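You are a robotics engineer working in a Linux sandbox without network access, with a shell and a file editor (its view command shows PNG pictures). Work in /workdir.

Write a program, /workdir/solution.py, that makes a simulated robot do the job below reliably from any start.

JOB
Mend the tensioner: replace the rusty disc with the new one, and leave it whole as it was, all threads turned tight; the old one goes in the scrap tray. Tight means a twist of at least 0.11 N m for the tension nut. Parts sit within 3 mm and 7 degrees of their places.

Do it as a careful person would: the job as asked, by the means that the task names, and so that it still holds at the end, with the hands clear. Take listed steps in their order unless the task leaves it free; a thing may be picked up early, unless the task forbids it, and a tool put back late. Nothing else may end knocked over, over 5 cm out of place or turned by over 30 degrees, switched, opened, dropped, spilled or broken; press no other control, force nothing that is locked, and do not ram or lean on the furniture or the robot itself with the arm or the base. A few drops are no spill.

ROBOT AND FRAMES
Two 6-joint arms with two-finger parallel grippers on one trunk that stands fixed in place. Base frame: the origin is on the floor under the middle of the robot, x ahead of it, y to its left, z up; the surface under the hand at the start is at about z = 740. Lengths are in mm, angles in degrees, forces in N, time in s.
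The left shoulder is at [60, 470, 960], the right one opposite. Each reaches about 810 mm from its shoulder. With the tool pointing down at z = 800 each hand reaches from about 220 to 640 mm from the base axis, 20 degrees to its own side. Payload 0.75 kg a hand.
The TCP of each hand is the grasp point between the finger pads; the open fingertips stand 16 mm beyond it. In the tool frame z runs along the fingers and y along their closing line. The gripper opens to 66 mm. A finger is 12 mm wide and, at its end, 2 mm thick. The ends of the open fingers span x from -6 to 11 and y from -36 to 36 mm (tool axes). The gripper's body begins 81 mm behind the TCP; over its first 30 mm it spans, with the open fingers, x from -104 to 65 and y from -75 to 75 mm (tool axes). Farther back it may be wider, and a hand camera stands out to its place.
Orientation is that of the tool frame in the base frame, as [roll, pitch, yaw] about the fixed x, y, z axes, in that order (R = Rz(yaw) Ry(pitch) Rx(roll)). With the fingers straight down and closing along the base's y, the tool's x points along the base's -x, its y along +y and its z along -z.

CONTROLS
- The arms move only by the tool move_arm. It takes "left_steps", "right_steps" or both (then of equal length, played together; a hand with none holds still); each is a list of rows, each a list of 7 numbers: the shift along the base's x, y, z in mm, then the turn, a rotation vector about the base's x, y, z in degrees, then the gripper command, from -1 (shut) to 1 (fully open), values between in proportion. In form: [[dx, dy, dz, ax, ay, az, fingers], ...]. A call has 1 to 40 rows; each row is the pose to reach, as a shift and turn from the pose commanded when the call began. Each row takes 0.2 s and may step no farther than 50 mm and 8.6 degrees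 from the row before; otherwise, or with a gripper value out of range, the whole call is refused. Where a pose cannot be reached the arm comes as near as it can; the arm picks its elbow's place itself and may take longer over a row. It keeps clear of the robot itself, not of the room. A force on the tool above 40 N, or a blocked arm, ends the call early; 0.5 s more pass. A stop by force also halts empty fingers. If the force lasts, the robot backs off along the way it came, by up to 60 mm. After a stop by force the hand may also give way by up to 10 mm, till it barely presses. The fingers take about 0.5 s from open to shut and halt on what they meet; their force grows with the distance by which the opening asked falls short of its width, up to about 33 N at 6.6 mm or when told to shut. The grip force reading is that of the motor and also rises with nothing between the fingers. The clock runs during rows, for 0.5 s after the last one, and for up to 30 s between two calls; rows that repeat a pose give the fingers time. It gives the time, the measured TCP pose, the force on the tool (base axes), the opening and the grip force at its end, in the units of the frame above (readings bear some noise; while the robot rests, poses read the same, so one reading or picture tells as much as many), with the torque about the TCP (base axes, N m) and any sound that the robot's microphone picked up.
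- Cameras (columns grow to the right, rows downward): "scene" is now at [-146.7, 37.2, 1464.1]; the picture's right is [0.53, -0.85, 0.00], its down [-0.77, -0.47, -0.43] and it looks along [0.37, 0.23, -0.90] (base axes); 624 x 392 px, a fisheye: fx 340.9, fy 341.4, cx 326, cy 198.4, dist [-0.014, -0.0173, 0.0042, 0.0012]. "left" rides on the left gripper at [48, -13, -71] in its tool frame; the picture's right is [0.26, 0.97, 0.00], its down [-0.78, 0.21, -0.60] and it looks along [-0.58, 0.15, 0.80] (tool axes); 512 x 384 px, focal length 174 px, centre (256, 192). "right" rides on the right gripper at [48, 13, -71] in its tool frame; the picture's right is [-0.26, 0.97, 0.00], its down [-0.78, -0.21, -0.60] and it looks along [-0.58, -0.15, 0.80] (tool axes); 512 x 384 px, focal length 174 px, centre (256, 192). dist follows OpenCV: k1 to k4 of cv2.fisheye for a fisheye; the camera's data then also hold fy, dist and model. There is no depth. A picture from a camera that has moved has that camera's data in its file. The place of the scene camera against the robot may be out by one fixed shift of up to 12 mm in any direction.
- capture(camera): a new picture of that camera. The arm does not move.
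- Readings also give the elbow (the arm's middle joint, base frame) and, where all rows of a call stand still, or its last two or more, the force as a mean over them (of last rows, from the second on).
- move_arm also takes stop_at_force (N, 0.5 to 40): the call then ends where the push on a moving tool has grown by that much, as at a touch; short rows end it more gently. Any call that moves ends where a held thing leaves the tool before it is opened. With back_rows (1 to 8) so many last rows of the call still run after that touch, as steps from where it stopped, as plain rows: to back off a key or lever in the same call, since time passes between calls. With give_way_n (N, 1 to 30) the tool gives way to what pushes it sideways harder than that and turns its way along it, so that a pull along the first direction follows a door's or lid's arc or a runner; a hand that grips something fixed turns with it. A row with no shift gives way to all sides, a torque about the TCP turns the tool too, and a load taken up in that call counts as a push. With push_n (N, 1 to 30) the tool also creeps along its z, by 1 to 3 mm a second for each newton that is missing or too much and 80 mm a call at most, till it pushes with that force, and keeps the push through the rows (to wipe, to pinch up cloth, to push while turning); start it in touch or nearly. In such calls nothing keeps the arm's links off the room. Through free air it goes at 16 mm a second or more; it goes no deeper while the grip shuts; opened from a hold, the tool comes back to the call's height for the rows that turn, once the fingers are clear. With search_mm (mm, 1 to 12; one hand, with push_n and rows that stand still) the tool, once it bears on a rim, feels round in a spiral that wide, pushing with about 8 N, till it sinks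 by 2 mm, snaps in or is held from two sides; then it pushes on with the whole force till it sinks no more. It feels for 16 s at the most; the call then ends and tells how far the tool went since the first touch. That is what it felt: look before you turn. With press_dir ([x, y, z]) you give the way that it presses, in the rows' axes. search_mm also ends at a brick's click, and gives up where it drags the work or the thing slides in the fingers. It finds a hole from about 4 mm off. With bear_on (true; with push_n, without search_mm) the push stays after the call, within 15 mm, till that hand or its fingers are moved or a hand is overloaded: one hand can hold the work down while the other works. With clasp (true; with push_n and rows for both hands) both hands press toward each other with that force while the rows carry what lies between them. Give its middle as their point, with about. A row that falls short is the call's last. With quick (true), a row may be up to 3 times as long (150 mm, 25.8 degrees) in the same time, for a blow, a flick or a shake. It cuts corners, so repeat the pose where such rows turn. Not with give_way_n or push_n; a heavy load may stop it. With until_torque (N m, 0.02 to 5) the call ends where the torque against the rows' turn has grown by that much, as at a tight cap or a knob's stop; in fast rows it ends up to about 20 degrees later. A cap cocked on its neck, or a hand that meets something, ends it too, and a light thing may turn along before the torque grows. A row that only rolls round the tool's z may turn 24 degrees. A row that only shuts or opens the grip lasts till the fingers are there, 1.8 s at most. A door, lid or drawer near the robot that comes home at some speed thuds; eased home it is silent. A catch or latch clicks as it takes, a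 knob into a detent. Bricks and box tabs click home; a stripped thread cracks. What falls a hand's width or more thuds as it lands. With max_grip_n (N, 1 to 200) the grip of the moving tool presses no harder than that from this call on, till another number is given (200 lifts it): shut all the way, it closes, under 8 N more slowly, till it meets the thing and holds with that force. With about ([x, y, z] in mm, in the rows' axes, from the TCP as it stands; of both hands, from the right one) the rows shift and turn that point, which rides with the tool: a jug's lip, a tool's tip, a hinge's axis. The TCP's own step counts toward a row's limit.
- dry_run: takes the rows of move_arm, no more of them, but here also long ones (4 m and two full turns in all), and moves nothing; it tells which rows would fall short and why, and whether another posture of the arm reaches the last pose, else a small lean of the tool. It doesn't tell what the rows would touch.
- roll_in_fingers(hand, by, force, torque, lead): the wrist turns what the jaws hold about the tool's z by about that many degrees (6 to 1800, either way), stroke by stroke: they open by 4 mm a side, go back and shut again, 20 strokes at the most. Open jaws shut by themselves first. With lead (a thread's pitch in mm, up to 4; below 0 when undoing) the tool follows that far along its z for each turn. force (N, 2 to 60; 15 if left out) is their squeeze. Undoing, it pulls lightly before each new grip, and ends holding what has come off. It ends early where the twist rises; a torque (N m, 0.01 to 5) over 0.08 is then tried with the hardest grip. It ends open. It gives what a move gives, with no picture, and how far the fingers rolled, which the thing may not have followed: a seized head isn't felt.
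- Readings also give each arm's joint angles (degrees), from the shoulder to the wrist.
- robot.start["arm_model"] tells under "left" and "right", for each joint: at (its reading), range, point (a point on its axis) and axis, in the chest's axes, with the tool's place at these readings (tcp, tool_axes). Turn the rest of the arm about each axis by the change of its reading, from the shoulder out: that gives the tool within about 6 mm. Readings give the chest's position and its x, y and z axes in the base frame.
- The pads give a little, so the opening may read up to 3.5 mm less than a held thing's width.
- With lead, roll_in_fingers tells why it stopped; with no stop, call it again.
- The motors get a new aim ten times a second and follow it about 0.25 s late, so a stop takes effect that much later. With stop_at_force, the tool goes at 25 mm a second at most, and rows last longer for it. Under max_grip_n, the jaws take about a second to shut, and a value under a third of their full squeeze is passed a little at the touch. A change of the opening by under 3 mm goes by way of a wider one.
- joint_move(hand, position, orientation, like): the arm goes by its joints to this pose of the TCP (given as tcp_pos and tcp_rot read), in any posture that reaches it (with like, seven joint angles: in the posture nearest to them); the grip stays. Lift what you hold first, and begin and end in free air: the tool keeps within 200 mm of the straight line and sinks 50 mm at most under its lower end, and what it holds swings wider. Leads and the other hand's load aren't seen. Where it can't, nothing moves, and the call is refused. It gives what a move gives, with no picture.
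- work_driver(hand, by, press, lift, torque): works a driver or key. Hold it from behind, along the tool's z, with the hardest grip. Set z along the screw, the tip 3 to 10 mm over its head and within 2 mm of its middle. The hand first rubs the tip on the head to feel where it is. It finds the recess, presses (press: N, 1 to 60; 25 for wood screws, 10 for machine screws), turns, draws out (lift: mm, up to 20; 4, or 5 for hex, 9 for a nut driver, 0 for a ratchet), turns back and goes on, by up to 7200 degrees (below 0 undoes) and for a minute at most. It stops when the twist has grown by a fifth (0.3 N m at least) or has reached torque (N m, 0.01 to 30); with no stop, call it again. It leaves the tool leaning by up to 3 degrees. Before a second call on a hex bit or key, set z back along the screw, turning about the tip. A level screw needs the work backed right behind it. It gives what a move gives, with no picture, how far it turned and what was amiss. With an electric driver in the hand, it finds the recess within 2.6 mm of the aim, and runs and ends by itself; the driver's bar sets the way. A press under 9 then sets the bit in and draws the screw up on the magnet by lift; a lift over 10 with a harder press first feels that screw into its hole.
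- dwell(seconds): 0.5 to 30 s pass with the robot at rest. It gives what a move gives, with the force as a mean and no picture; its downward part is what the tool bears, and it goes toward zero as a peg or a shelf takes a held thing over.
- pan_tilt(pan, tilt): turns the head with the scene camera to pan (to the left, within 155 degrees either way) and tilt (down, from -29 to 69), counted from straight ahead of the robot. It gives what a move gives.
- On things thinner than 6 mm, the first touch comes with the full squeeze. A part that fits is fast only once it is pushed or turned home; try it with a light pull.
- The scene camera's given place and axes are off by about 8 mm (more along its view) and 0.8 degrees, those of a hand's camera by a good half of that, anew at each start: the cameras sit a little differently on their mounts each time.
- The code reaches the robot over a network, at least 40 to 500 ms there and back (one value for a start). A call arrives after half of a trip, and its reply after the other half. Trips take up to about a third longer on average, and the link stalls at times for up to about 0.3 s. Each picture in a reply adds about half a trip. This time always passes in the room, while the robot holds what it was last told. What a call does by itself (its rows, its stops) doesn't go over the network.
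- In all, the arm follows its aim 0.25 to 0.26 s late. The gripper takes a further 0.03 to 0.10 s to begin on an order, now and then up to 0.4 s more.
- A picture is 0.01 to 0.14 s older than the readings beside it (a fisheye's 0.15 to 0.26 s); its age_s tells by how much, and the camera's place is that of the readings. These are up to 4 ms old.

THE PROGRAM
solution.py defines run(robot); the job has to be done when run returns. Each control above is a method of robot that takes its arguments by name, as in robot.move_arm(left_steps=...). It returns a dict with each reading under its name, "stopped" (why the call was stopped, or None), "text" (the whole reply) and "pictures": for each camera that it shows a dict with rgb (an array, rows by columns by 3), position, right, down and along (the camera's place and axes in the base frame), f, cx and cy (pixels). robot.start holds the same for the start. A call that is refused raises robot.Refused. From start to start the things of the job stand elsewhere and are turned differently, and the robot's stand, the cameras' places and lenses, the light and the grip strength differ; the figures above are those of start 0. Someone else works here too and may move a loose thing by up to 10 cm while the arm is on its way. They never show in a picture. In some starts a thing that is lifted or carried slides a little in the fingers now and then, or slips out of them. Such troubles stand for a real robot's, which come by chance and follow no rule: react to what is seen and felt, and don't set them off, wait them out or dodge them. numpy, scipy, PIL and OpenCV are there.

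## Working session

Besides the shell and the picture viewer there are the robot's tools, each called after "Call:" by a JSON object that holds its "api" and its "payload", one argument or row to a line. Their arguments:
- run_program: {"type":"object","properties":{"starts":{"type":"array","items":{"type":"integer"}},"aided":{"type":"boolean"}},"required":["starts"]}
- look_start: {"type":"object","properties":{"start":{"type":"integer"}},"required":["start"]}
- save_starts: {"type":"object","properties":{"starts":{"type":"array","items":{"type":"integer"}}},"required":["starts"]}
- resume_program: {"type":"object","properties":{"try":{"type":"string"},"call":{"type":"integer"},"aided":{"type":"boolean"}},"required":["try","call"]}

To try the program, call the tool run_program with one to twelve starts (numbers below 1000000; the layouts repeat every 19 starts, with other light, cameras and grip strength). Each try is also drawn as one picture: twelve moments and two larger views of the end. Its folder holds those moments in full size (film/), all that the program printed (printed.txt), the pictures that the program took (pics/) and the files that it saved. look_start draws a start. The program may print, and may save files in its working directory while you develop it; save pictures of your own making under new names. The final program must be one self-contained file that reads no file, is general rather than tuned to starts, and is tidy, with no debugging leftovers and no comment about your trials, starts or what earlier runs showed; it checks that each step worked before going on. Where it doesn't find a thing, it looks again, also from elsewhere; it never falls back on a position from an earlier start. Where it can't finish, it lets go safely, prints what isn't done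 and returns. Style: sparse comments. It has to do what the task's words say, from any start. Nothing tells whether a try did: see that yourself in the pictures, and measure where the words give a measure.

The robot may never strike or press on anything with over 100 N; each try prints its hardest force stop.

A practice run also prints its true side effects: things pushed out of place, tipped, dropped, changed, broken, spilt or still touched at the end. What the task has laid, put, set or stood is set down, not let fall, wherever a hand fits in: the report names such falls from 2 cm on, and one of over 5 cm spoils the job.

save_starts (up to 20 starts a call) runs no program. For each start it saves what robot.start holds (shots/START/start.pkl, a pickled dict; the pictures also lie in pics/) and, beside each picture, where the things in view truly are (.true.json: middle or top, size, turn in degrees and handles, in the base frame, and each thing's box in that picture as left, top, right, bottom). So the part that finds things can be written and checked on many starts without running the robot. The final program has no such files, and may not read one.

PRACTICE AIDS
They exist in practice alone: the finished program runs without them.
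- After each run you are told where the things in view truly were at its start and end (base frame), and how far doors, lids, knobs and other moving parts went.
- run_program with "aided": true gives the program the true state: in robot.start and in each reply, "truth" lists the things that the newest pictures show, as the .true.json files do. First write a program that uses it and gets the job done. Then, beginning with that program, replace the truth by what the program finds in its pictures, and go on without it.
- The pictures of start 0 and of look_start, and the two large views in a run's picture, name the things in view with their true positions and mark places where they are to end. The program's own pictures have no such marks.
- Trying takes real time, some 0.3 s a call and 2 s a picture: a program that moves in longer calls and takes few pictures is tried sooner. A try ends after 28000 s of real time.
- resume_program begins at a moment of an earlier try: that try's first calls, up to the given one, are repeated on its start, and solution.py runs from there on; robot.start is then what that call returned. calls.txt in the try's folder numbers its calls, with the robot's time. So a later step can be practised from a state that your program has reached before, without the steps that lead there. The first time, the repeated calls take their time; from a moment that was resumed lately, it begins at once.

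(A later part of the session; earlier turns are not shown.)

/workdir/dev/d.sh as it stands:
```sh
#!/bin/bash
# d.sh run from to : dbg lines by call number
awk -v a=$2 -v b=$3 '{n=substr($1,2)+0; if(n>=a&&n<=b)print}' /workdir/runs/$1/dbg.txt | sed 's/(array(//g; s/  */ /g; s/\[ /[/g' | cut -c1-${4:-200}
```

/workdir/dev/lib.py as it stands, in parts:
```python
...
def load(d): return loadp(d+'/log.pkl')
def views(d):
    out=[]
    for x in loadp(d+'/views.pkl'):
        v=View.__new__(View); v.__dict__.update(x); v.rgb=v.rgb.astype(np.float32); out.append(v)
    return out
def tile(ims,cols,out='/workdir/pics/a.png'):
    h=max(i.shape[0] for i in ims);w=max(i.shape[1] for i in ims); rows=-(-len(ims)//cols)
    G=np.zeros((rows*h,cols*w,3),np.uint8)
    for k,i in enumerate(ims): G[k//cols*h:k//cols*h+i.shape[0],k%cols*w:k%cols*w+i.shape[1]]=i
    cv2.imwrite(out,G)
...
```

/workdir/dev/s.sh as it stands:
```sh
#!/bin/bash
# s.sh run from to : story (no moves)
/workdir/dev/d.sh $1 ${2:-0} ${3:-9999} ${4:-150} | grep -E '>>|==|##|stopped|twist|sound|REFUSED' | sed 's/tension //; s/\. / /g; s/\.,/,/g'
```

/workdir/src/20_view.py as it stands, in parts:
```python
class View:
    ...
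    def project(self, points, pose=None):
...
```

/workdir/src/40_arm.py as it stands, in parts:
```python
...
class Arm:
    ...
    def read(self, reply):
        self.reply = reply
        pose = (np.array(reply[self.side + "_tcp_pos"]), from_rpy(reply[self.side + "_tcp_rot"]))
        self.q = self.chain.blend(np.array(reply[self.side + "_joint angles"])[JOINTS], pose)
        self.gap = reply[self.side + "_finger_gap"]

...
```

```bash
cd /workdir && cat > dev/strokes.py <<'X'
exec(open('/workdir/dev/lib.py').read())
for d in sys.argv[1:]:
    L=load('/workdir/runs/'+d); print(d); T={}
    prev=None
    for i,(n,k,o) in enumerate(L):
        T0=dict(T)
        for t in o.get('truth') or []: T[t['name']]=t
        side='left' if 'left_steps' in k else 'right'
        if n=='move_arm' and prev is not None and 'max_grip_n' in k:
            dq=np.array(o[side+'_joint angles'])-prev[side+'_joint angles']
            if abs(dq[6])>20 and 'tensioner block' in T:
                b0,b1=T0['tensioner block'],T['tensioner block']; n0,n1=T0['tension nut'],T['tension nut']
                print(i,side[0],k['max_grip_n'],'dq6 %.0f'%dq[6],'slip %.0f'%((n1['yaw']-n0['yaw']+dq[6]*(1 if side=='right' else -1)+180)%360-180),'block',np.array(b1['centre'])-b0['centre'],b1['yaw']-b0['yaw'],b1.get('tilt'),'tcp',(np.array(o[side+'_tcp_pos'])-prev[side+'_tcp_pos']).round(1),'gap',o[side+'_finger_gap'],o[side+'_gripper_force'],'z',n1['centre'][2],'STOP' if o['stopped'] else '')
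        if 'left_tcp_pos' in o: prev=o
X
python3 dev/strokes.py 019_start0 019_start16 020_start13 020_start2
```

```text
019_start0
16 r 8 dq6 -239 slip -4 block [0. 0. 0.] 0.0 0 tcp [-1.3  1.6  0.6] gap 31.2 6.1 z 843.0 
20 r 8 dq6 -239 slip -5 block [0. 0. 0.] 0.0 0 tcp [-3.5  1.4  0.2] gap 31.3 5.3 z 844.0 
24 r 8 dq6 -239 slip -5 block [0. 0. 0.] 0.0 0 tcp [-3.1  2.   0.5] gap 31.1 5.2 z 845.0 
30 r 8 dq6 -239 slip -14 block [0. 0. 0.] 0.0 0 tcp [-3.1  0.9 -0.4] gap 31.2 4.9 z 845.0 
37 r 8 dq6 -239 slip -12 block [0. 0. 0.] 0.0 0 tcp [-4.   2.1  0.9] gap 31.2 5.1 z 846.0 
42 r 8 dq6 -240 slip -6 block [0. 0. 0.] 0.0 0 tcp [-3.1  1.1  0. ] gap 31.5 6.8 z 847.0 
51 r 8 dq6 -239 slip -1 block [0. 0. 0.] 0.0 0 tcp [-2.9  1.7  0.5] gap 30.8 8.8 z 847.0 
58 r 8 dq6 -239 slip -5 block [0. 0. 0.] 0.0 0 tcp [-4.   1.5  0.4] gap 31.2 8.4 z 848.0 
64 r 8 dq6 -240 slip -4 block [0. 0. 0.] 0.0 0 tcp [-2.6  1.7  0.8] gap 30.9 8.8 z 849.0 
019_start16
15 l 8 dq6 239 slip -4 block [0. 0. 0.] 0.0 0 tcp [-0.6 -0.3  0.7] gap 31.2 5.3 z 843.0 
20 l 8 dq6 239 slip -3 block [0. 0. 0.] 0.0 0 tcp [0.7 0.1 0.8] gap 31.6 6.6 z 844.0 
26 l 8 dq6 240 slip -4 block [0. 0. 0.] 0.0 0 tcp [-0.6 -1.   1.3] gap 31.1 5.1 z 845.0 
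30 l 8 dq6 239 slip -7 block [0. 0. 0.] 0.0 0 tcp [-0.3 -1.4  0.7] gap 31.0 5.1 z 845.0 
37 l 8 dq6 239 slip -2 block [0. 0. 0.] 0.0 0 tcp [-0.5 -1.9  2.5] gap 31.0 8.4 z 846.0 
45 l 8 dq6 240 slip -2 block [0. 0. 0.] 0.0 0 tcp [-0.1 -0.7  3. ] gap 31.5 8.4 z 847.0 
50 l 8 dq6 239 slip -6 block [0. 0. 0.] 0.0 0 tcp [0.8 0.1 1.6] gap 31.3 6.1 z 847.0 
56 l 8 dq6 239 slip -4 block [0. 0. 0.] 0.0 0 tcp [ 0.4 -0.5  1.4] gap 31.3 5.4 z 848.0 
62 l 8 dq6 240 slip -2 block [0. 0. 0.] 0.0 0 tcp [1.3 0.5 1. ] gap 31.0 9.1 z 849.0 
314 l 10 dq6 -216 slip 3 block [-1.  0.  0.] -1.0 0 tcp [-1.4 -0.4  0. ] gap 31.3 9.4 z 848.0 
319 l 10 dq6 -216 slip 0 block [0. 0. 0.] 0.0 0 tcp [ 0.3  0.2 -0.2] gap 30.9 8.9 z 847.0 
324 l 10 dq6 -216 slip 3 block [0. 0. 0.] 0.0 0 tcp [ 0.1  0.3 -0.4] gap 31.1 8.7 z 846.0 
328 l 10 dq6 -216 slip 2 block [-1.  0.  0.] 0.0 0 tcp [ 0.4  0.5 -0.1] gap 30.9 9.5 z 846.0 
332 l 10 dq6 -216 slip 0 block [-1.  0.  0.] -1.0 0 tcp [ 0.4  0.5 -0.3] gap 31.7 9.4 z 845.0 
343 l 10 dq6 -215 slip 0 block [0. 0. 0.] 0.0 0 tcp [ 0.3  0.5 -0.2] gap 31.2 9.2 z 845.0 
347 l 10 dq6 -216 slip 2 block [0. 1. 0.] -1.0 0 tcp [0.8 0.3 0.1] gap 30.8 8.4 z 844.0 
359 l 10 dq6 -216 slip 2 block [-1.  0.  0.] 0.0 0 tcp [0.3 0.7 0. ] gap 30.9 8.5 z 843.0 
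365 l 10 dq6 -215 slip 12 block [0. 0. 0.] 0.0 0 tcp [1.6 0.7 0.9] gap 30.8 8.6 z 843.0 
369 l 10 dq6 -142 slip 116 block [13. -9.  0.] -12.0 0 tcp [11.7 12.2  0.9] gap 0.0 6.7 z 843.0 STOP
020_start13
15 r 20 dq6 -239 slip 1 block [0. 0. 0.] 0.0 0 tcp [-1.2  0.1  0.6] gap 30.5 18.9 z 843.0 
18 r 20 dq6 -239 slip -2 block [0. 0. 0.] 0.0 0 tcp [ 2.  -1.7  0.6] gap 30.8 18.3 z 844.0 
23 r 20 dq6 -240 slip 0 block [0. 0. 0.] 0.0 0 tcp [ 2.1 -1.8  0.9] gap 30.8 18.9 z 845.0 
34 r 20 dq6 -239 slip -1 block [-3.  2.  0.] 2.0 0 tcp [ 0.8 -0.9  0.7] gap 31.0 17.9 z 845.0 
39 r 20 dq6 -239 slip -1 block [-2.  1.  0.] 2.0 0 tcp [ 0.5 -1.   0.7] gap 30.5 19.5 z 846.0 
43 r 20 dq6 -239 slip -0 block [0. 0. 0.] 0.0 0 tcp [ 3.3 -2.3  0.7] gap 30.9 19.5 z 847.0 
49 r 20 dq6 -240 slip -2 block [0. 1. 0.] 0.0 0 tcp [ 4.  -2.7  0.9] gap 30.5 18.2 z 847.0 
57 r 20 dq6 -239 slip -0 block [1. 0. 0.] 1.0 0 tcp [ 2.6 -2.5  0.8] gap 30.6 18.1 z 848.0 
65 r 20 dq6 -240 slip -1 block [0. 0. 0.] 0.0 0 tcp [ 2.9 -1.8  1.6] gap 31.2 18.9 z 850.0 
270 r 20 dq6 150 slip 0 block [0. 0. 0.] 0.0 0 tcp [-1.4 -2.8 -0.3] gap 30.9 19.5 z 848.0 
276 r 20 dq6 208 slip 0 block [-3. -2.  0.] -1.0 0 tcp [ 0.1 -4.6 -1.1] gap 30.8 19.1 z 848.0 
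282 r 20 dq6 208 slip -0 block [-3. -1.  0.] -2.0 0 tcp [ 0.6 -4.3 -0.2] gap 31.1 17.8 z 847.0 
286 r 20 dq6 208 slip -0 block [-2. -1.  0.] -1.0 0 tcp [ 0.6 -3.4 -0.3] gap 30.7 18.5 z 846.0 
292 r 20 dq6 207 slip 0 block [-1. -1.  0.] -1.0 0 tcp [ 2.1 -4.  -0.6] gap 30.6 19.0 z 846.0 
297 r 20 dq6 162 slip 2 block [0. 0. 0.] 0.0 0 tcp [ 3.2 -2.3 -0.3] gap 31.1 18.4 z 845.0 STOP
302 r 20 dq6 208 slip -0 block [0. 0. 0.] 0.0 0 tcp [ 1.2 -1.3  0.3] gap 30.9 19.2 z 845.0 
335 r 20 dq6 208 slip -0 block [-5.  3.  0.] -3.0 0 tcp [-0.3 -2.2 -2.3] gap 29.3 18.2 z 844.0 
341 r 20 dq6 208 slip 0 block [-1.  0.  0.] -1.0 0 tcp [ 1.5 -2.5 -0.1] gap 30.6 18.7 z 844.0 
346 r 20 dq6 207 slip 0 block [-1. -1.  0.] 0.0 0 tcp [ 2.1 -3.3 -0.2] gap 30.5 18.4 z 843.0 
377 r 20 dq6 208 slip 145 block [ 4. -5.  0.] -9.0 0 tcp [-8.  10.5  3.4] gap 0.2 24.6 z 843.0 STOP
020_start2
15 r 20 dq6 -239 slip -0 block [ 1. -2.  0.] -1.0 0 tcp [-2.2  0.2  0.7] gap 30.6 20.1 z 843.0 
20 r 20 dq6 -239 slip -1 block [0. 0. 0.] 0.0 0 tcp [-3.9  1.9  0.4] gap 30.8 18.5 z 844.0 
25 r 20 dq6 -239 slip -3 block [0. 0. 0.] 0.0 0 tcp [-3.3  1.5  0.6] gap 31.1 18.2 z 845.0 
30 r 20 dq6 -239 slip -2 block [ 1. -1.  0.] -2.0 0 tcp [-3.4  0.8  0.7] gap 30.7 18.4 z 845.0 
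35 r 20 dq6 -239 slip -2 block [1. 0. 0.] 0.0 0 tcp [-4.2  1.1 -0.2] gap 30.4 20.1 z 846.0 
39 r 20 dq6 -239 slip -4 block [0. 0. 0.] 0.0 0 tcp [-2.8  1.3  0.6] gap 30.6 19.3 z 847.0 
46 r 20 dq6 -239 slip -2 block [0. 0. 0.] 0.0 0 tcp [-4.4  1.2  0.5] gap 31.3 18.8 z 847.0 
53 r 20 dq6 -239 slip -3 block [1. 0. 0.] 0.0 0 tcp [-3.4  1.7  0.7] gap 30.6 17.8 z 848.0 
59 r 20 dq6 -239 slip -2 block [ 0. -1.  0.] 1.0 0 tcp [-4.5  1.2  0.1] gap 30.5 18.1 z 849.0 
285 r 20 dq6 150 slip 0 block [0. 0. 0.] 0.0 0 tcp [0.2 0.6 0.1] gap 30.5 24.8 z 848.0 
297 r 20 dq6 208 slip -0 block [0. 0. 0.] -1.0 0 tcp [-1.5  2.  -0.3] gap 30.6 17.5 z 848.0 
301 r 20 dq6 208 slip 1 block [0. 0. 0.] 0.0 0 tcp [-0.1  0.  -0.5] gap 30.7 19.1 z 847.0 
305 r 20 dq6 208 slip 1 block [0. 0. 0.] 0.0 0 tcp [ 1.4 -1.3 -0.5] gap 30.6 18.9 z 846.0 
308 r 20 dq6 208 slip -0 block [0. 0. 0.] 0.0 0 tcp [-0.7 -0.1 -0.6] gap 30.6 18.5 z 846.0 
312 r 20 dq6 208 slip -0 block [0. 0. 0.] 0.0 0 tcp [ 0.6 -0.4 -0.3] gap 30.3 18.8 z 845.0 
316 r 20 dq6 207 slip 0 block [0. 0. 0.] 0.0 0 tcp [ 1.4 -1.3 -0.6] gap 30.7 18.3 z 845.0 
320 r 20 dq6 208 slip -0 block [0. 0. 0.] 0.0 0 tcp [ 1.1 -0.4 -0.2] gap 31.2 18.5 z 844.0 
324 r 20 dq6 37 slip 0 block [0. 0. 0.] 0.0 0 tcp [ 0.1 -0.1  0.1] gap 30.6 18.9 z 844.0 STOP
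350 r 20 dq6 208 slip 2 block [1. 0. 0.] 0.0 0 tcp [-2.8  1.9 -0.2] gap 30.6 19.2 z 843.0 
355 r 20 dq6 176 slip 4 block [0. 1. 0.] 0.0 0 tcp [ 0.4 -0.3 -0.1] gap 30.9 18.3 z 843.0 STOP
```

```bash
cd /workdir && dev/s.sh 020_start0 | tail -32; echo; dev/s.sh 020_start1 | grep -n "new disc" | head -12;  dev/s.sh 020_start1 | tail -12
```

```text
[137 271s] == see nut 1 True err [-1.7 -0.6 0.3] tilt 0/0 0.67
[137 271s] == tray [0.22 -140.46 88.9 ] [1, -135, 759.]), -90.0, 0)
[141 284s] == see new disc 1 False [-52, 184, 753.]), 158.0, 0) 0.10
[141 284s] == see new disc 16 True err [1 2.1 -5.1] tilt 0/0 0.85
[141 284s] == tray [0.22 -140.46 88.9 ] [1, -135, 759.]), -90.0, 0)
[141 284s] >> pick new disc
[144 294s] == see new disc 1 True err [-0.6 0.9 1.2] tilt 0/0 0.61
[146 296s] == see new disc 1 True err [-0.2 1 1 ] tilt 0/0 0.60
[149 299s] == in_hand new disc [2.89 0.15 14.48] off 1.6 err [0.1 0.8 -0.1] tilt 2/1 0.62
[149 299s] >> park new disc
[151 304s] == in_hand new disc [3.66 0.01 13.3 ] off 0.3 err [-1.6 0.5 0.9] tilt 0/0 0.74
[151 304s] == tray [0.22 -140.46 88.9 ] [1, -135, 759.]), -90.0, 0)
[153 308s] == in_hand new disc [3.56 -0.05 13.69] off 1.8 err [-0.3 0.1 -0 ] tilt 2/0 0.77
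[153 308s] == tray [0.22 -140.46 88.9 ] [1, -135, 759.]), -90.0, 0)
[155 312s] == in_hand new disc [3.75 -0.09 13.19] off 0.3 err [-0.9 0.5 1.4] tilt 1/1 0.91
[155 312s] == tray [0.22 -140.46 88.9 ] [1, -135, 759.]), -90.0, 0)
[157 315s] == in_hand new disc [3.9 -0.21 13.04] off 1.5 err [-1.4 -0.1 2.1] tilt 1/0 0.85
[157 315s] == see spring cup 1 True err [-1.1 -1 -0.9] tilt 0/0 0.78
[157 315s] == see nut 1 True err [-1.5 -0.3 0.5] tilt 0/0 0.86
[157 315s] == tray [0.22 -140.46 88.9 ] [1, -135, 759.]), -90.0, 0)
[157 315s] >> finish new disc
[157 315s] >> park new disc
[159 319s] == in_hand new disc [3.7 -0.02 13.28] off 0.5 err [-2 -0 1.7] tilt 1/0 0.89
[159 319s] == tray [0.22 -140.46 88.9 ] [1, -135, 759.]), -90.0, 0)
[161 323s] == in_hand new disc [3.59 -0.07 13.68] off 1.5 err [-0.4 0.6 0.3] tilt 1/0 0.89
[161 323s] == tray [0.22 -140.46 88.9 ] [1, -135, 759.]), -90.0, 0)
[163 327s] == in_hand new disc [3.85 -0.1 13.08] off 0.3 err [-0.9 0.4 1.5] tilt 1/1 0.89
[163 327s] == tray [0.22 -140.46 88.9 ] [1, -135, 759.]), -90.0, 0)
[165 330s] == in_hand new disc [3.93 -0.2 13.08] off 1.5 err [-1.7 0.4 1.8] tilt 1/0 0.80
[165 330s] == see spring cup 1 True err [-1.2 -1 -1 ] tilt 0/0 0.82
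[165 330s] == see nut 1 True err [-1.4 -0.2 0.7] tilt 0/0 0.83
[165 330s] == tray [0.22 -140.46 88.9 ] [1, -135, 759.]), -90.0, 0)

1:[7 10s] == see new disc 16 True err [258.9 194.5 -9 ] tilt 27/0 0.92
42:[125 235s] >> pick new disc
47:[132 254s] == see new disc 1 False [-78, 60, 753.]), 152.0, 0) 0.10
48:[132 254s] == see new disc 16 True err [229.5 85.2 -10 ] tilt 24/0 0.74
50:[132 254s] >> pick new disc
51:[138 272s] == see new disc 1 False [-78, 60, 753.]), 152.0, 0) 0.06
52:[138 272s] == see new disc 11 True err [259.4 193.4 -10.6] tilt 27/0 0.69
54:[138 272s] >> pick new disc
55:[143 289s] == see new disc 1 False [-78, 60, 753.]), 152.0, 0) 0.21
56:[143 289s] == see new disc 16 True err [226.1 85.6 -10.2] tilt 24/0 0.72
58:[143 289s] >> pick new disc
59:[149 307s] == see new disc 1 False [-78, 60, 753.]), 152.0, 0) 0.10
[196 448s] == see new disc 1 False [-78, 60, 753.]), 152.0, 0) 0.08
[196 448s] == see new disc 16 True err [201 174.6 -9.9] tilt 0/0 0.50
[196 448s] == tray [1.81 -135.14 89.45] [0, -135, 759.]), -90.0, 0)
[196 448s] >> pick new disc
[201 464s] == see new disc 1 False [-78, 60, 753.]), 152.0, 0) 0.10
[201 464s] == see new disc 16 True err [141.5 -210.6 -1.7] tilt 10/0 0.64
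[201 464s] == tray [1.81 -135.14 89.45] [0, -135, 759.]), -90.0, 0)
[201 464s] >> pick new disc
[206 480s] == see new disc 1 False [-78, 60, 753.]), 152.0, 0) 0.12
[206 480s] == see new disc 16 True err [210 81.5 -9.9] tilt 0/0 0.94
[206 480s] == tray [1.81 -135.14 89.45] [0, -135, 759.]), -90.0, 0)
[206 480s] >> finish
```

```bash
cd /workdir && dev/s.sh 020_start9 0 560 130 | grep -v twist | cut -c1-125
```

```text
[7 11s] == see new disc 16 True err [275.4 149.9 -9.1] tilt 28/0 0.92
[7 11s] == tray [-1.04 -136.01 90.12] [0, -135, 759.]), -90.0, 0)
[9 16s] == tray [2.64 -137.44 90.6 ] [0, -135, 759.]), -90.0, 0)
[9 16s] >> pull_off nut
[12 20s] == on_post nut True err [-0.6 0.1 0.6] tilt 0/0 [0, 0, 843.]), -90.0, 0) 0.67
[12 20s] >> unscrew
[19 32s] == on_post nut True err [0.1 -0.3 1.6] tilt 0/0 [0, 0, 843.]), 49.0, 0) 0.69
[24 41s] == on_post nut True err [0.1 -0.2 0.2] tilt 0/0 [-1, -1, 844.]), -170.0, 0) 0.70
[30 52s] == on_post nut True err [-0.5 0.2 0.8] tilt 0/0 [0, -1, 844.]), -26.0, 0) 0.67
[34 60s] == on_post nut True err [-0.1 -0.9 1.5] tilt 0/0 [0, 0, 844.]), 112.0, 0) 0.75
[45 77s] == on_post nut True err [-0 -1.1 1 ] tilt 0/0 [0, 0, 845.]), -109.0, 0) 0.69
[49 85s] == on_post nut True err [0.1 -1 1.3] tilt 0/0 [0, 0, 845.]), 32.0, 0) 0.72
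[54 94s] == on_post nut True err [0.1 -0.9 1 ] tilt 0/0 [0, 0, 846.]), 178.0, 0) 0.67
[59 104s] == on_post nut True err [-0.2 -0.5 1.4] tilt 0/1 [0, -1, 846.]), -44.0, 1) 0.71
[66 116s] == on_post nut True err [0.1 0.2 -0.1] tilt 0/0 [-1, -2, 846.]), 96.0, 0) 0.65
[70 124s] == on_post nut True err [-0.1 -0.4 0.1] tilt 0/0 [0, -1, 847.]), -117.0, 0) 0.71
[77 136s] == on_post nut True err [-0 1.1 -1.1] tilt 0/0 [-2, -3, 847.]), 21.0, 0) 0.62
[83 147s] == on_post nut True err [-0.3 -0.2 0.2] tilt 0/1 [-2, -1, 848.]), 163.0, 1) 0.67
[90 159s] == on_post nut True err [0.1 0.1 -0.9] tilt 0/1 [-2, -2, 849.]), -46.0, 1) 0.47
[97 172s] == on_post nut True err [-0.3 -0.1 -0.1] tilt 0/1 [-1, -2, 849.]), 95.0, 1) 0.52
[104 184s] == on_post nut True err [0.1 -0.5 -0.7] tilt 0/6 [0, -1, 860.]), -116.0, 6) 0.66
[106 186s] == in_hand nut [0.8 -0.05 3.86] off 1.9 err [0 -0.4 0.4] tilt 7/7 0.76
[106 186s] >> park nut
[108 191s] == in_hand nut [1.07 -0.22 3.57] off 1.0 err [0.3 -2.1 0.6] tilt 2/2 0.94
[108 191s] >> set_down nut
[115 204s] == see nut 1 True err [-0.7 -1.4 0.6] tilt 0/0 1.00
[115 204s] >> pull_off spring
[118 209s] == on_post spring True err [-1.2 -1.6 0 ] tilt 0/0 [2, -1, 826.]), -89.0, 0) 0.00
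[124 219s] == in_hand spring [3.41 -0.27 14.91] off 3.3 err [0.6 -0.1 -0.3] tilt 2/1 0.49
[124 219s] >> park spring
[126 223s] == in_hand spring [4.03 0.05 12.87] off 2.7 err [-0.5 -0.9 0.7] tilt 2/4 0.84
[126 223s] >> set_down spring
[131 232s] == see spring 1 True err [-1.3 -0.6 0.6] tilt 0/0 0.81
[131 232s] >> pull_off spring cup
[134 238s] == on_post spring cup True err [-0.2 -0.4 -0.2] tilt 0/0 [1, -2, 814.]), -88.0, 0) 0.00
[142 250s] == in_hand spring cup [5.05 -0.05 11.75] off 2.0 err [-0.3 -0.4 1.2] tilt 1/0 0.60
[142 250s] >> park spring cup
[144 255s] == in_hand spring cup [5.32 0.19 12.3 ] off 5.4 err [-1.8 -0.2 0.3] tilt 5/1 0.72
[144 255s] >> set_down spring cup
[149 264s] == see spring cup 1 True err [-0.5 0.7 0.1] tilt 0/0 0.86
[149 264s] >> pull_off rusty disc
[152 270s] == on_post rusty disc True err [-0.2 -0.1 0 ] tilt 0/0 [1, -2, 803.]), -88.0, 0) 0.00
[159 281s] == in_hand rusty disc [3.57 -0.07 12.28] off 1.8 err [-0.5 -0.3 0.9] tilt 1/1 0.71
[159 281s] >> scrap rusty disc
[161 286s] == in_hand rusty disc [4.02 0.05 11.49] off 2.4 err [-1.2 -0.6 1.9] tilt 2/0 0.94
[161 286s] >> set_down rusty disc
[166 295s] == see rusty disc 1 True err [1.7 2.2 -2.8] tilt 0/0 0.61
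[166 295s] >> pick new disc
[170 305s] == tray [0.3 -136.13 89.58] [0, -135, 759.]), -90.0, 0)
[174 317s] == see new disc 1 False [-40, 98, 753.]), 0.0, 0) 0.21
[174 317s] == see new disc 12 False [-40, 98, 753.]), 0.0, 0) 0.22
[174 317s] == tray [0.3 -136.13 89.58] [0, -135, 759.]), -90.0, 0)
[174 317s] >> locate new disc
[176 324s] == see spring cup 1 True err [-0.6 0.4 -0.3] tilt 0/0 1.00
[176 324s] == see spring 1 True err [-1.3 -1.8 0.4] tilt 0/0 0.76
[176 324s] == see nut 1 True err [-1 0.3 -0.5] tilt 0/0 0.94
[176 324s] == see new disc 16 True err [0 1 -1.] tilt 0/0 1.00
[176 324s] == tray [0.3 -136.13 89.58] [0, -135, 759.]), -90.0, 0)
[176 324s] >> pick new disc
[179 331s] == see new disc 1 True err [-0.1 0.7 0.3] tilt 0/0 0.99
[181 333s] == see new disc 1 True err [-0.1 0.8 0.1] tilt 0/0 0.97
[184 337s] == in_hand new disc [3.38 -0 12.72] off 0.2 err [-0.5 0.5 -0.1] tilt 0/0 0.94
[184 337s] >> park new disc
[186 341s] == in_hand new disc [4.54 -0.3 11.19] off 1.0 err [-2 1 1.9] tilt 1/0 0.92
[186 341s] >> set_down new disc
[193 353s] == see new disc 1 True err [-0.3 -0.6 -0.1] tilt 0/0 0.99
[193 353s] >> pick new disc
[199 372s] == see new disc 1 True err [-0.4 -0.8 0.7] tilt 0/0 0.99
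[201 374s] == see new disc 1 True err [-0.4 -0.7 0.3] tilt 0/0 0.97
[204 378s] == in_hand new disc [3.52 -0.01 13.1 ] off 8.5 err [-0.5 -0.5 0.6] tilt 0/1 0.79
[204 378s] >> park new disc
[206 383s] == in_hand new disc [5.01 0.12 10.72] off 8.8 err [-3.3 -1.9 1.7] tilt 5/4 0.86
[206 383s] >> set_down new disc
[211 392s] == see new disc 1 True err [-1.3 -0.8 -0.3] tilt 0/0 0.99
[211 392s] >> pick new disc
[214 397s] == see new disc 1 True err [-1.4 -1 -0 ] tilt 0/0 0.97
[216 399s] == see new disc 1 True err [-1.2 -1.1 -0.8] tilt 0/0 0.96
[219 402s] == in_hand new disc [3.85 -0.09 13.56] off 0.3 err [-1.7 -1.4 -0.8] tilt 0/0 0.80
[219 402s] >> put_on new disc
[221 408s] == in_hand new disc [3.67 -0.04 14.34] off 0.8 err [-0.8 -0.1 0.3] tilt 0/1 0.73
[225 414s] >> slide_down new disc
[230 423s] == on_post new disc True err [-0.1 -0.4 0 ] tilt 0/0 [1, -2, 803.]), -7.0, 0) 0.00
[230 423s] >> pick spring cup
[233 429s] == see spring cup 1 True err [-0.6 -0.3 -0.2] tilt 0/0 0.89
[243 442s] == see spring cup 1 True err [-0.9 -0.7 0.3] tilt 0/0 0.81
[245 443s] == see spring cup 1 True err [-0.8 -0.8 0.3] tilt 0/0 0.86
[248 447s] == in_hand spring cup [4.53 0.17 12.06] off 3.7 err [-1.1 -1.3 0.7] tilt 3/0 0.77
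[248 447s] >> put_on spring cup
[250 452s] == in_hand spring cup [4.42 0.06 11.54] off 3.5 err [-1.6 -0.9 2.3] tilt 3/0 0.62
[263 471s] == in_hand spring cup [4.68 0.02 11.02] off 7.4 err [-1.7 -0.9 2.2] tilt 5/1 0.58
[269 480s] == in_hand spring cup [4.83 0.04 10.81] off 7.9 err [-2.2 -1.1 2.6] tilt 3/2 0.60
[282 500s] == in_hand spring cup [4.97 0.08 10.64] off 8.9 err [-0.4 -0.9 1.8] tilt 3/1 0.64
[282 500s] >> park spring cup
[284 505s] == in_hand spring cup [5.09 0.14 11.44] off 9.8 err [-0.9 -0.6 1.2] tilt 6/2 0.65
[284 505s] >> set_down spring cup
[289 514s] == see spring cup 1 True err [0.3 0.7 0.3] tilt 0/0 0.89
[289 514s] >> pick spring cup
[292 518s] == see spring cup 1 True err [0.3 0.7 0.3] tilt 0/0 0.89
[294 520s] == see spring cup 1 True err [0.2 0.6 0.2] tilt 0/0 0.92
[301 529s] == see spring cup 1 True err [0.2 0.5 0.2] tilt 0/0 0.89
[305 533s] == see spring cup 1 True err [0.2 0.6 0.2] tilt 0/0 0.88
[308 537s] == in_hand spring cup [4.54 0.19 11.41] off 4.3 err [-0.6 0.2 0.8] tilt 4/1 0.87
[308 537s] >> put_on spring cup
[310 542s] == in_hand spring cup [4.3 -0.01 11.06] off 5.3 err [-0.2 -0.5 2.2] tilt 5/1 0.57
[323 561s] == in_hand spring cup [4.45 0.07 11.05] off 4.8 err [-0.8 -0.2 2.2] tilt 1/3 0.63
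[336 581s] == in_hand spring cup [4.64 0.05 10.63] off 7.1 err [-0.5 -0.3 2.1] tilt 3/2 0.60
[346 596s] == in_hand spring cup [4.6 0.06 10.73] off 7.4 err [-0.5 0 2.3] tilt 2/2 0.58
[361 619s] == in_hand spring cup [4.69 0.08 10.64] off 7.7 err [-0.2 0 1.9] tilt 3/2 0.65
[366 627s] == in_hand spring cup [4.75 0.07 10.46] off 7.9 err [-0.4 -0.4 2.3] tilt 3/2 0.64
[378 646s] >> slide_down spring cup
[387 660s] == on_post spring cup True err [-0.1 -1 -0.2] tilt 0/0 [2, 0, 814.]), -94.0, 0) 0.00
[387 660s] >> pick spring
[390 666s] == see spring 1 True err [-0.3 -0.1 1 ] tilt 0/0 0.89
[395 672s] == see spring 1 True err [0 -0.2 0.1] tilt 0/0 0.84
[398 676s] == in_hand spring [3.86 -0.03 13.49] off 1.5 err [-1 -0.8 0.7] tilt 2/1 0.82
[398 676s] >> put_on spring
[400 680s] == in_hand spring [3.27 -0.42 15.33] off 1.9 err [0.1 0.3 0.7] tilt 1/0 0.64
[403 686s] >> slide_down spring
[408 693s] == on_post spring True err [0.8 -1.2 0 ] tilt 0/0 [1, 0, 826.]), -91.0, 0) 0.00
[408 693s] >> pick nut
[411 699s] == see nut 1 True err [-0 -0.6 0.2] tilt 0/0 0.99
[414 702s] == see nut 1 True err [0.1 -0.7 -0.1] tilt 0/0 0.96
[417 706s] == in_hand nut [1.21 -0.08 9.54] off 0.9 err [-0.8 -0.2 -0.4] tilt 1/1 0.96
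[417 706s] >> put_on nut
[419 711s] == in_hand nut [1.13 -0.15 10.1 ] off 0.6 err [-0.5 -0.1 0.4] tilt 0/1 0.75
[430 728s] >> start_thread nut
[434 734s] == on_post nut True err [-0.6 -0.7 0.1] tilt 0/1 [1, -1, 849.]), 127.0, 1) 0.70
[434 734s] >> tighten
[441 750s] == on_post nut True err [0.5 -0.7 0.2] tilt 0/0 [0, -2, 848.]), 4.0, 0) 0.79
[444 757s] ! move_arm stopped in row 8 (right hand): the torque grew by the amount asked; the commanded pose is now the measu
[445 757s] == on_post nut True err [-0 -2 3.2] tilt 0/0 [0, 1, 848.]), -6.0, 0) 0.68
[450 768s] == on_post nut True err [0.5 -0.5 -0.2] tilt 0/0 [0, 1, 848.]), -132.0, 0) 0.68
[457 786s] == on_post nut True err [0.2 -0.9 -0.5] tilt 0/1 [0, 0, 848.]), 109.0, 1) 0.69
[463 799s] == on_post nut True err [-0.1 -0.6 0.2] tilt 0/0 [1, 2, 847.]), -16.0, 0) 0.74
[467 811s] == on_post nut True err [-0.2 -0 -0.3] tilt 0/0 [1, 2, 847.]), -134.0, 0) 0.70
[470 824s] == on_post nut True err [0.2 -0.6 -0.5] tilt 0/1 [0, 1, 847.]), 104.0, 1) 0.78
[474 838s] == on_post nut True err [0 -0.9 -0.1] tilt 0/0 [0, 3, 846.]), -21.0, 0) 0.75
[478 852s] == on_post nut True err [-0.1 -0.8 -0.4] tilt 0/0 [0, 3, 846.]), -140.0, 0) 0.58
[481 863s] == on_post nut True err [1 -1.1 -0.2] tilt 0/1 [-1, 1, 846.]), 96.0, 1) 0.71
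[487 879s] == on_post nut True err [0.4 -0.8 -0.1] tilt 0/0 [-1, 3, 845.]), -23.0, 0) 0.72
[491 889s] == on_post nut True err [0.5 -0.4 -0.2] tilt 0/1 [-1, 1, 845.]), -144.0, 1) 0.66
[497 903s] == on_post nut True err [0.7 -0.6 0.1] tilt 0/0 [-1, 4, 844.]), 94.0, 0) 0.73
[497 903s] >> snug
[524 944s] == on_post nut True err [0.5 -0.5 -0.1] tilt 0/0 [-1, 4, 844.]), -68.0, 0) 0.70
[527 957s] == on_post nut True err [0.5 -0.5 0.5] tilt 0/0 [-1, 4, 843.]), 169.0, 0) 0.72
[527 957s] >> snug
[552 989s] == on_post nut True err [0.8 -0.4 -0.1] tilt 0/0 [-1, 4, 843.]), 2.0, 0) 0.69
[556 999s] == on_post nut True err [0.5 -0.3 -0.3] tilt 0/0 [-1, 4, 843.]), -80.0, 0) 0.72
[556 999s] >> snug
```

```bash
cd /workdir && cat > /tmp/a.py <<'X'
exec(open('dev/lib.py').read())
ims=[]
for d,n,p in (('020_start1',7,(181,254,744)),('020_start1',132,(151,145,743)),('020_start9',7,(235,248,744)),('020_start0',151,None),('020_start0',155,None),('020_start9',323,None)):
    v=[v for v in views('runs/'+d) if v.n==n][0]
    im=v.rgb[...,::-1].astype(np.uint8).copy()
    if p: cv2.circle(im,tuple(v.project(np.array(p,float)).astype(int).tolist()),16,(0,0,255),1)
    ims.append(im)
tile(ims,3)
X
python3 /tmp/a.py
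```

```text
(no output)
```

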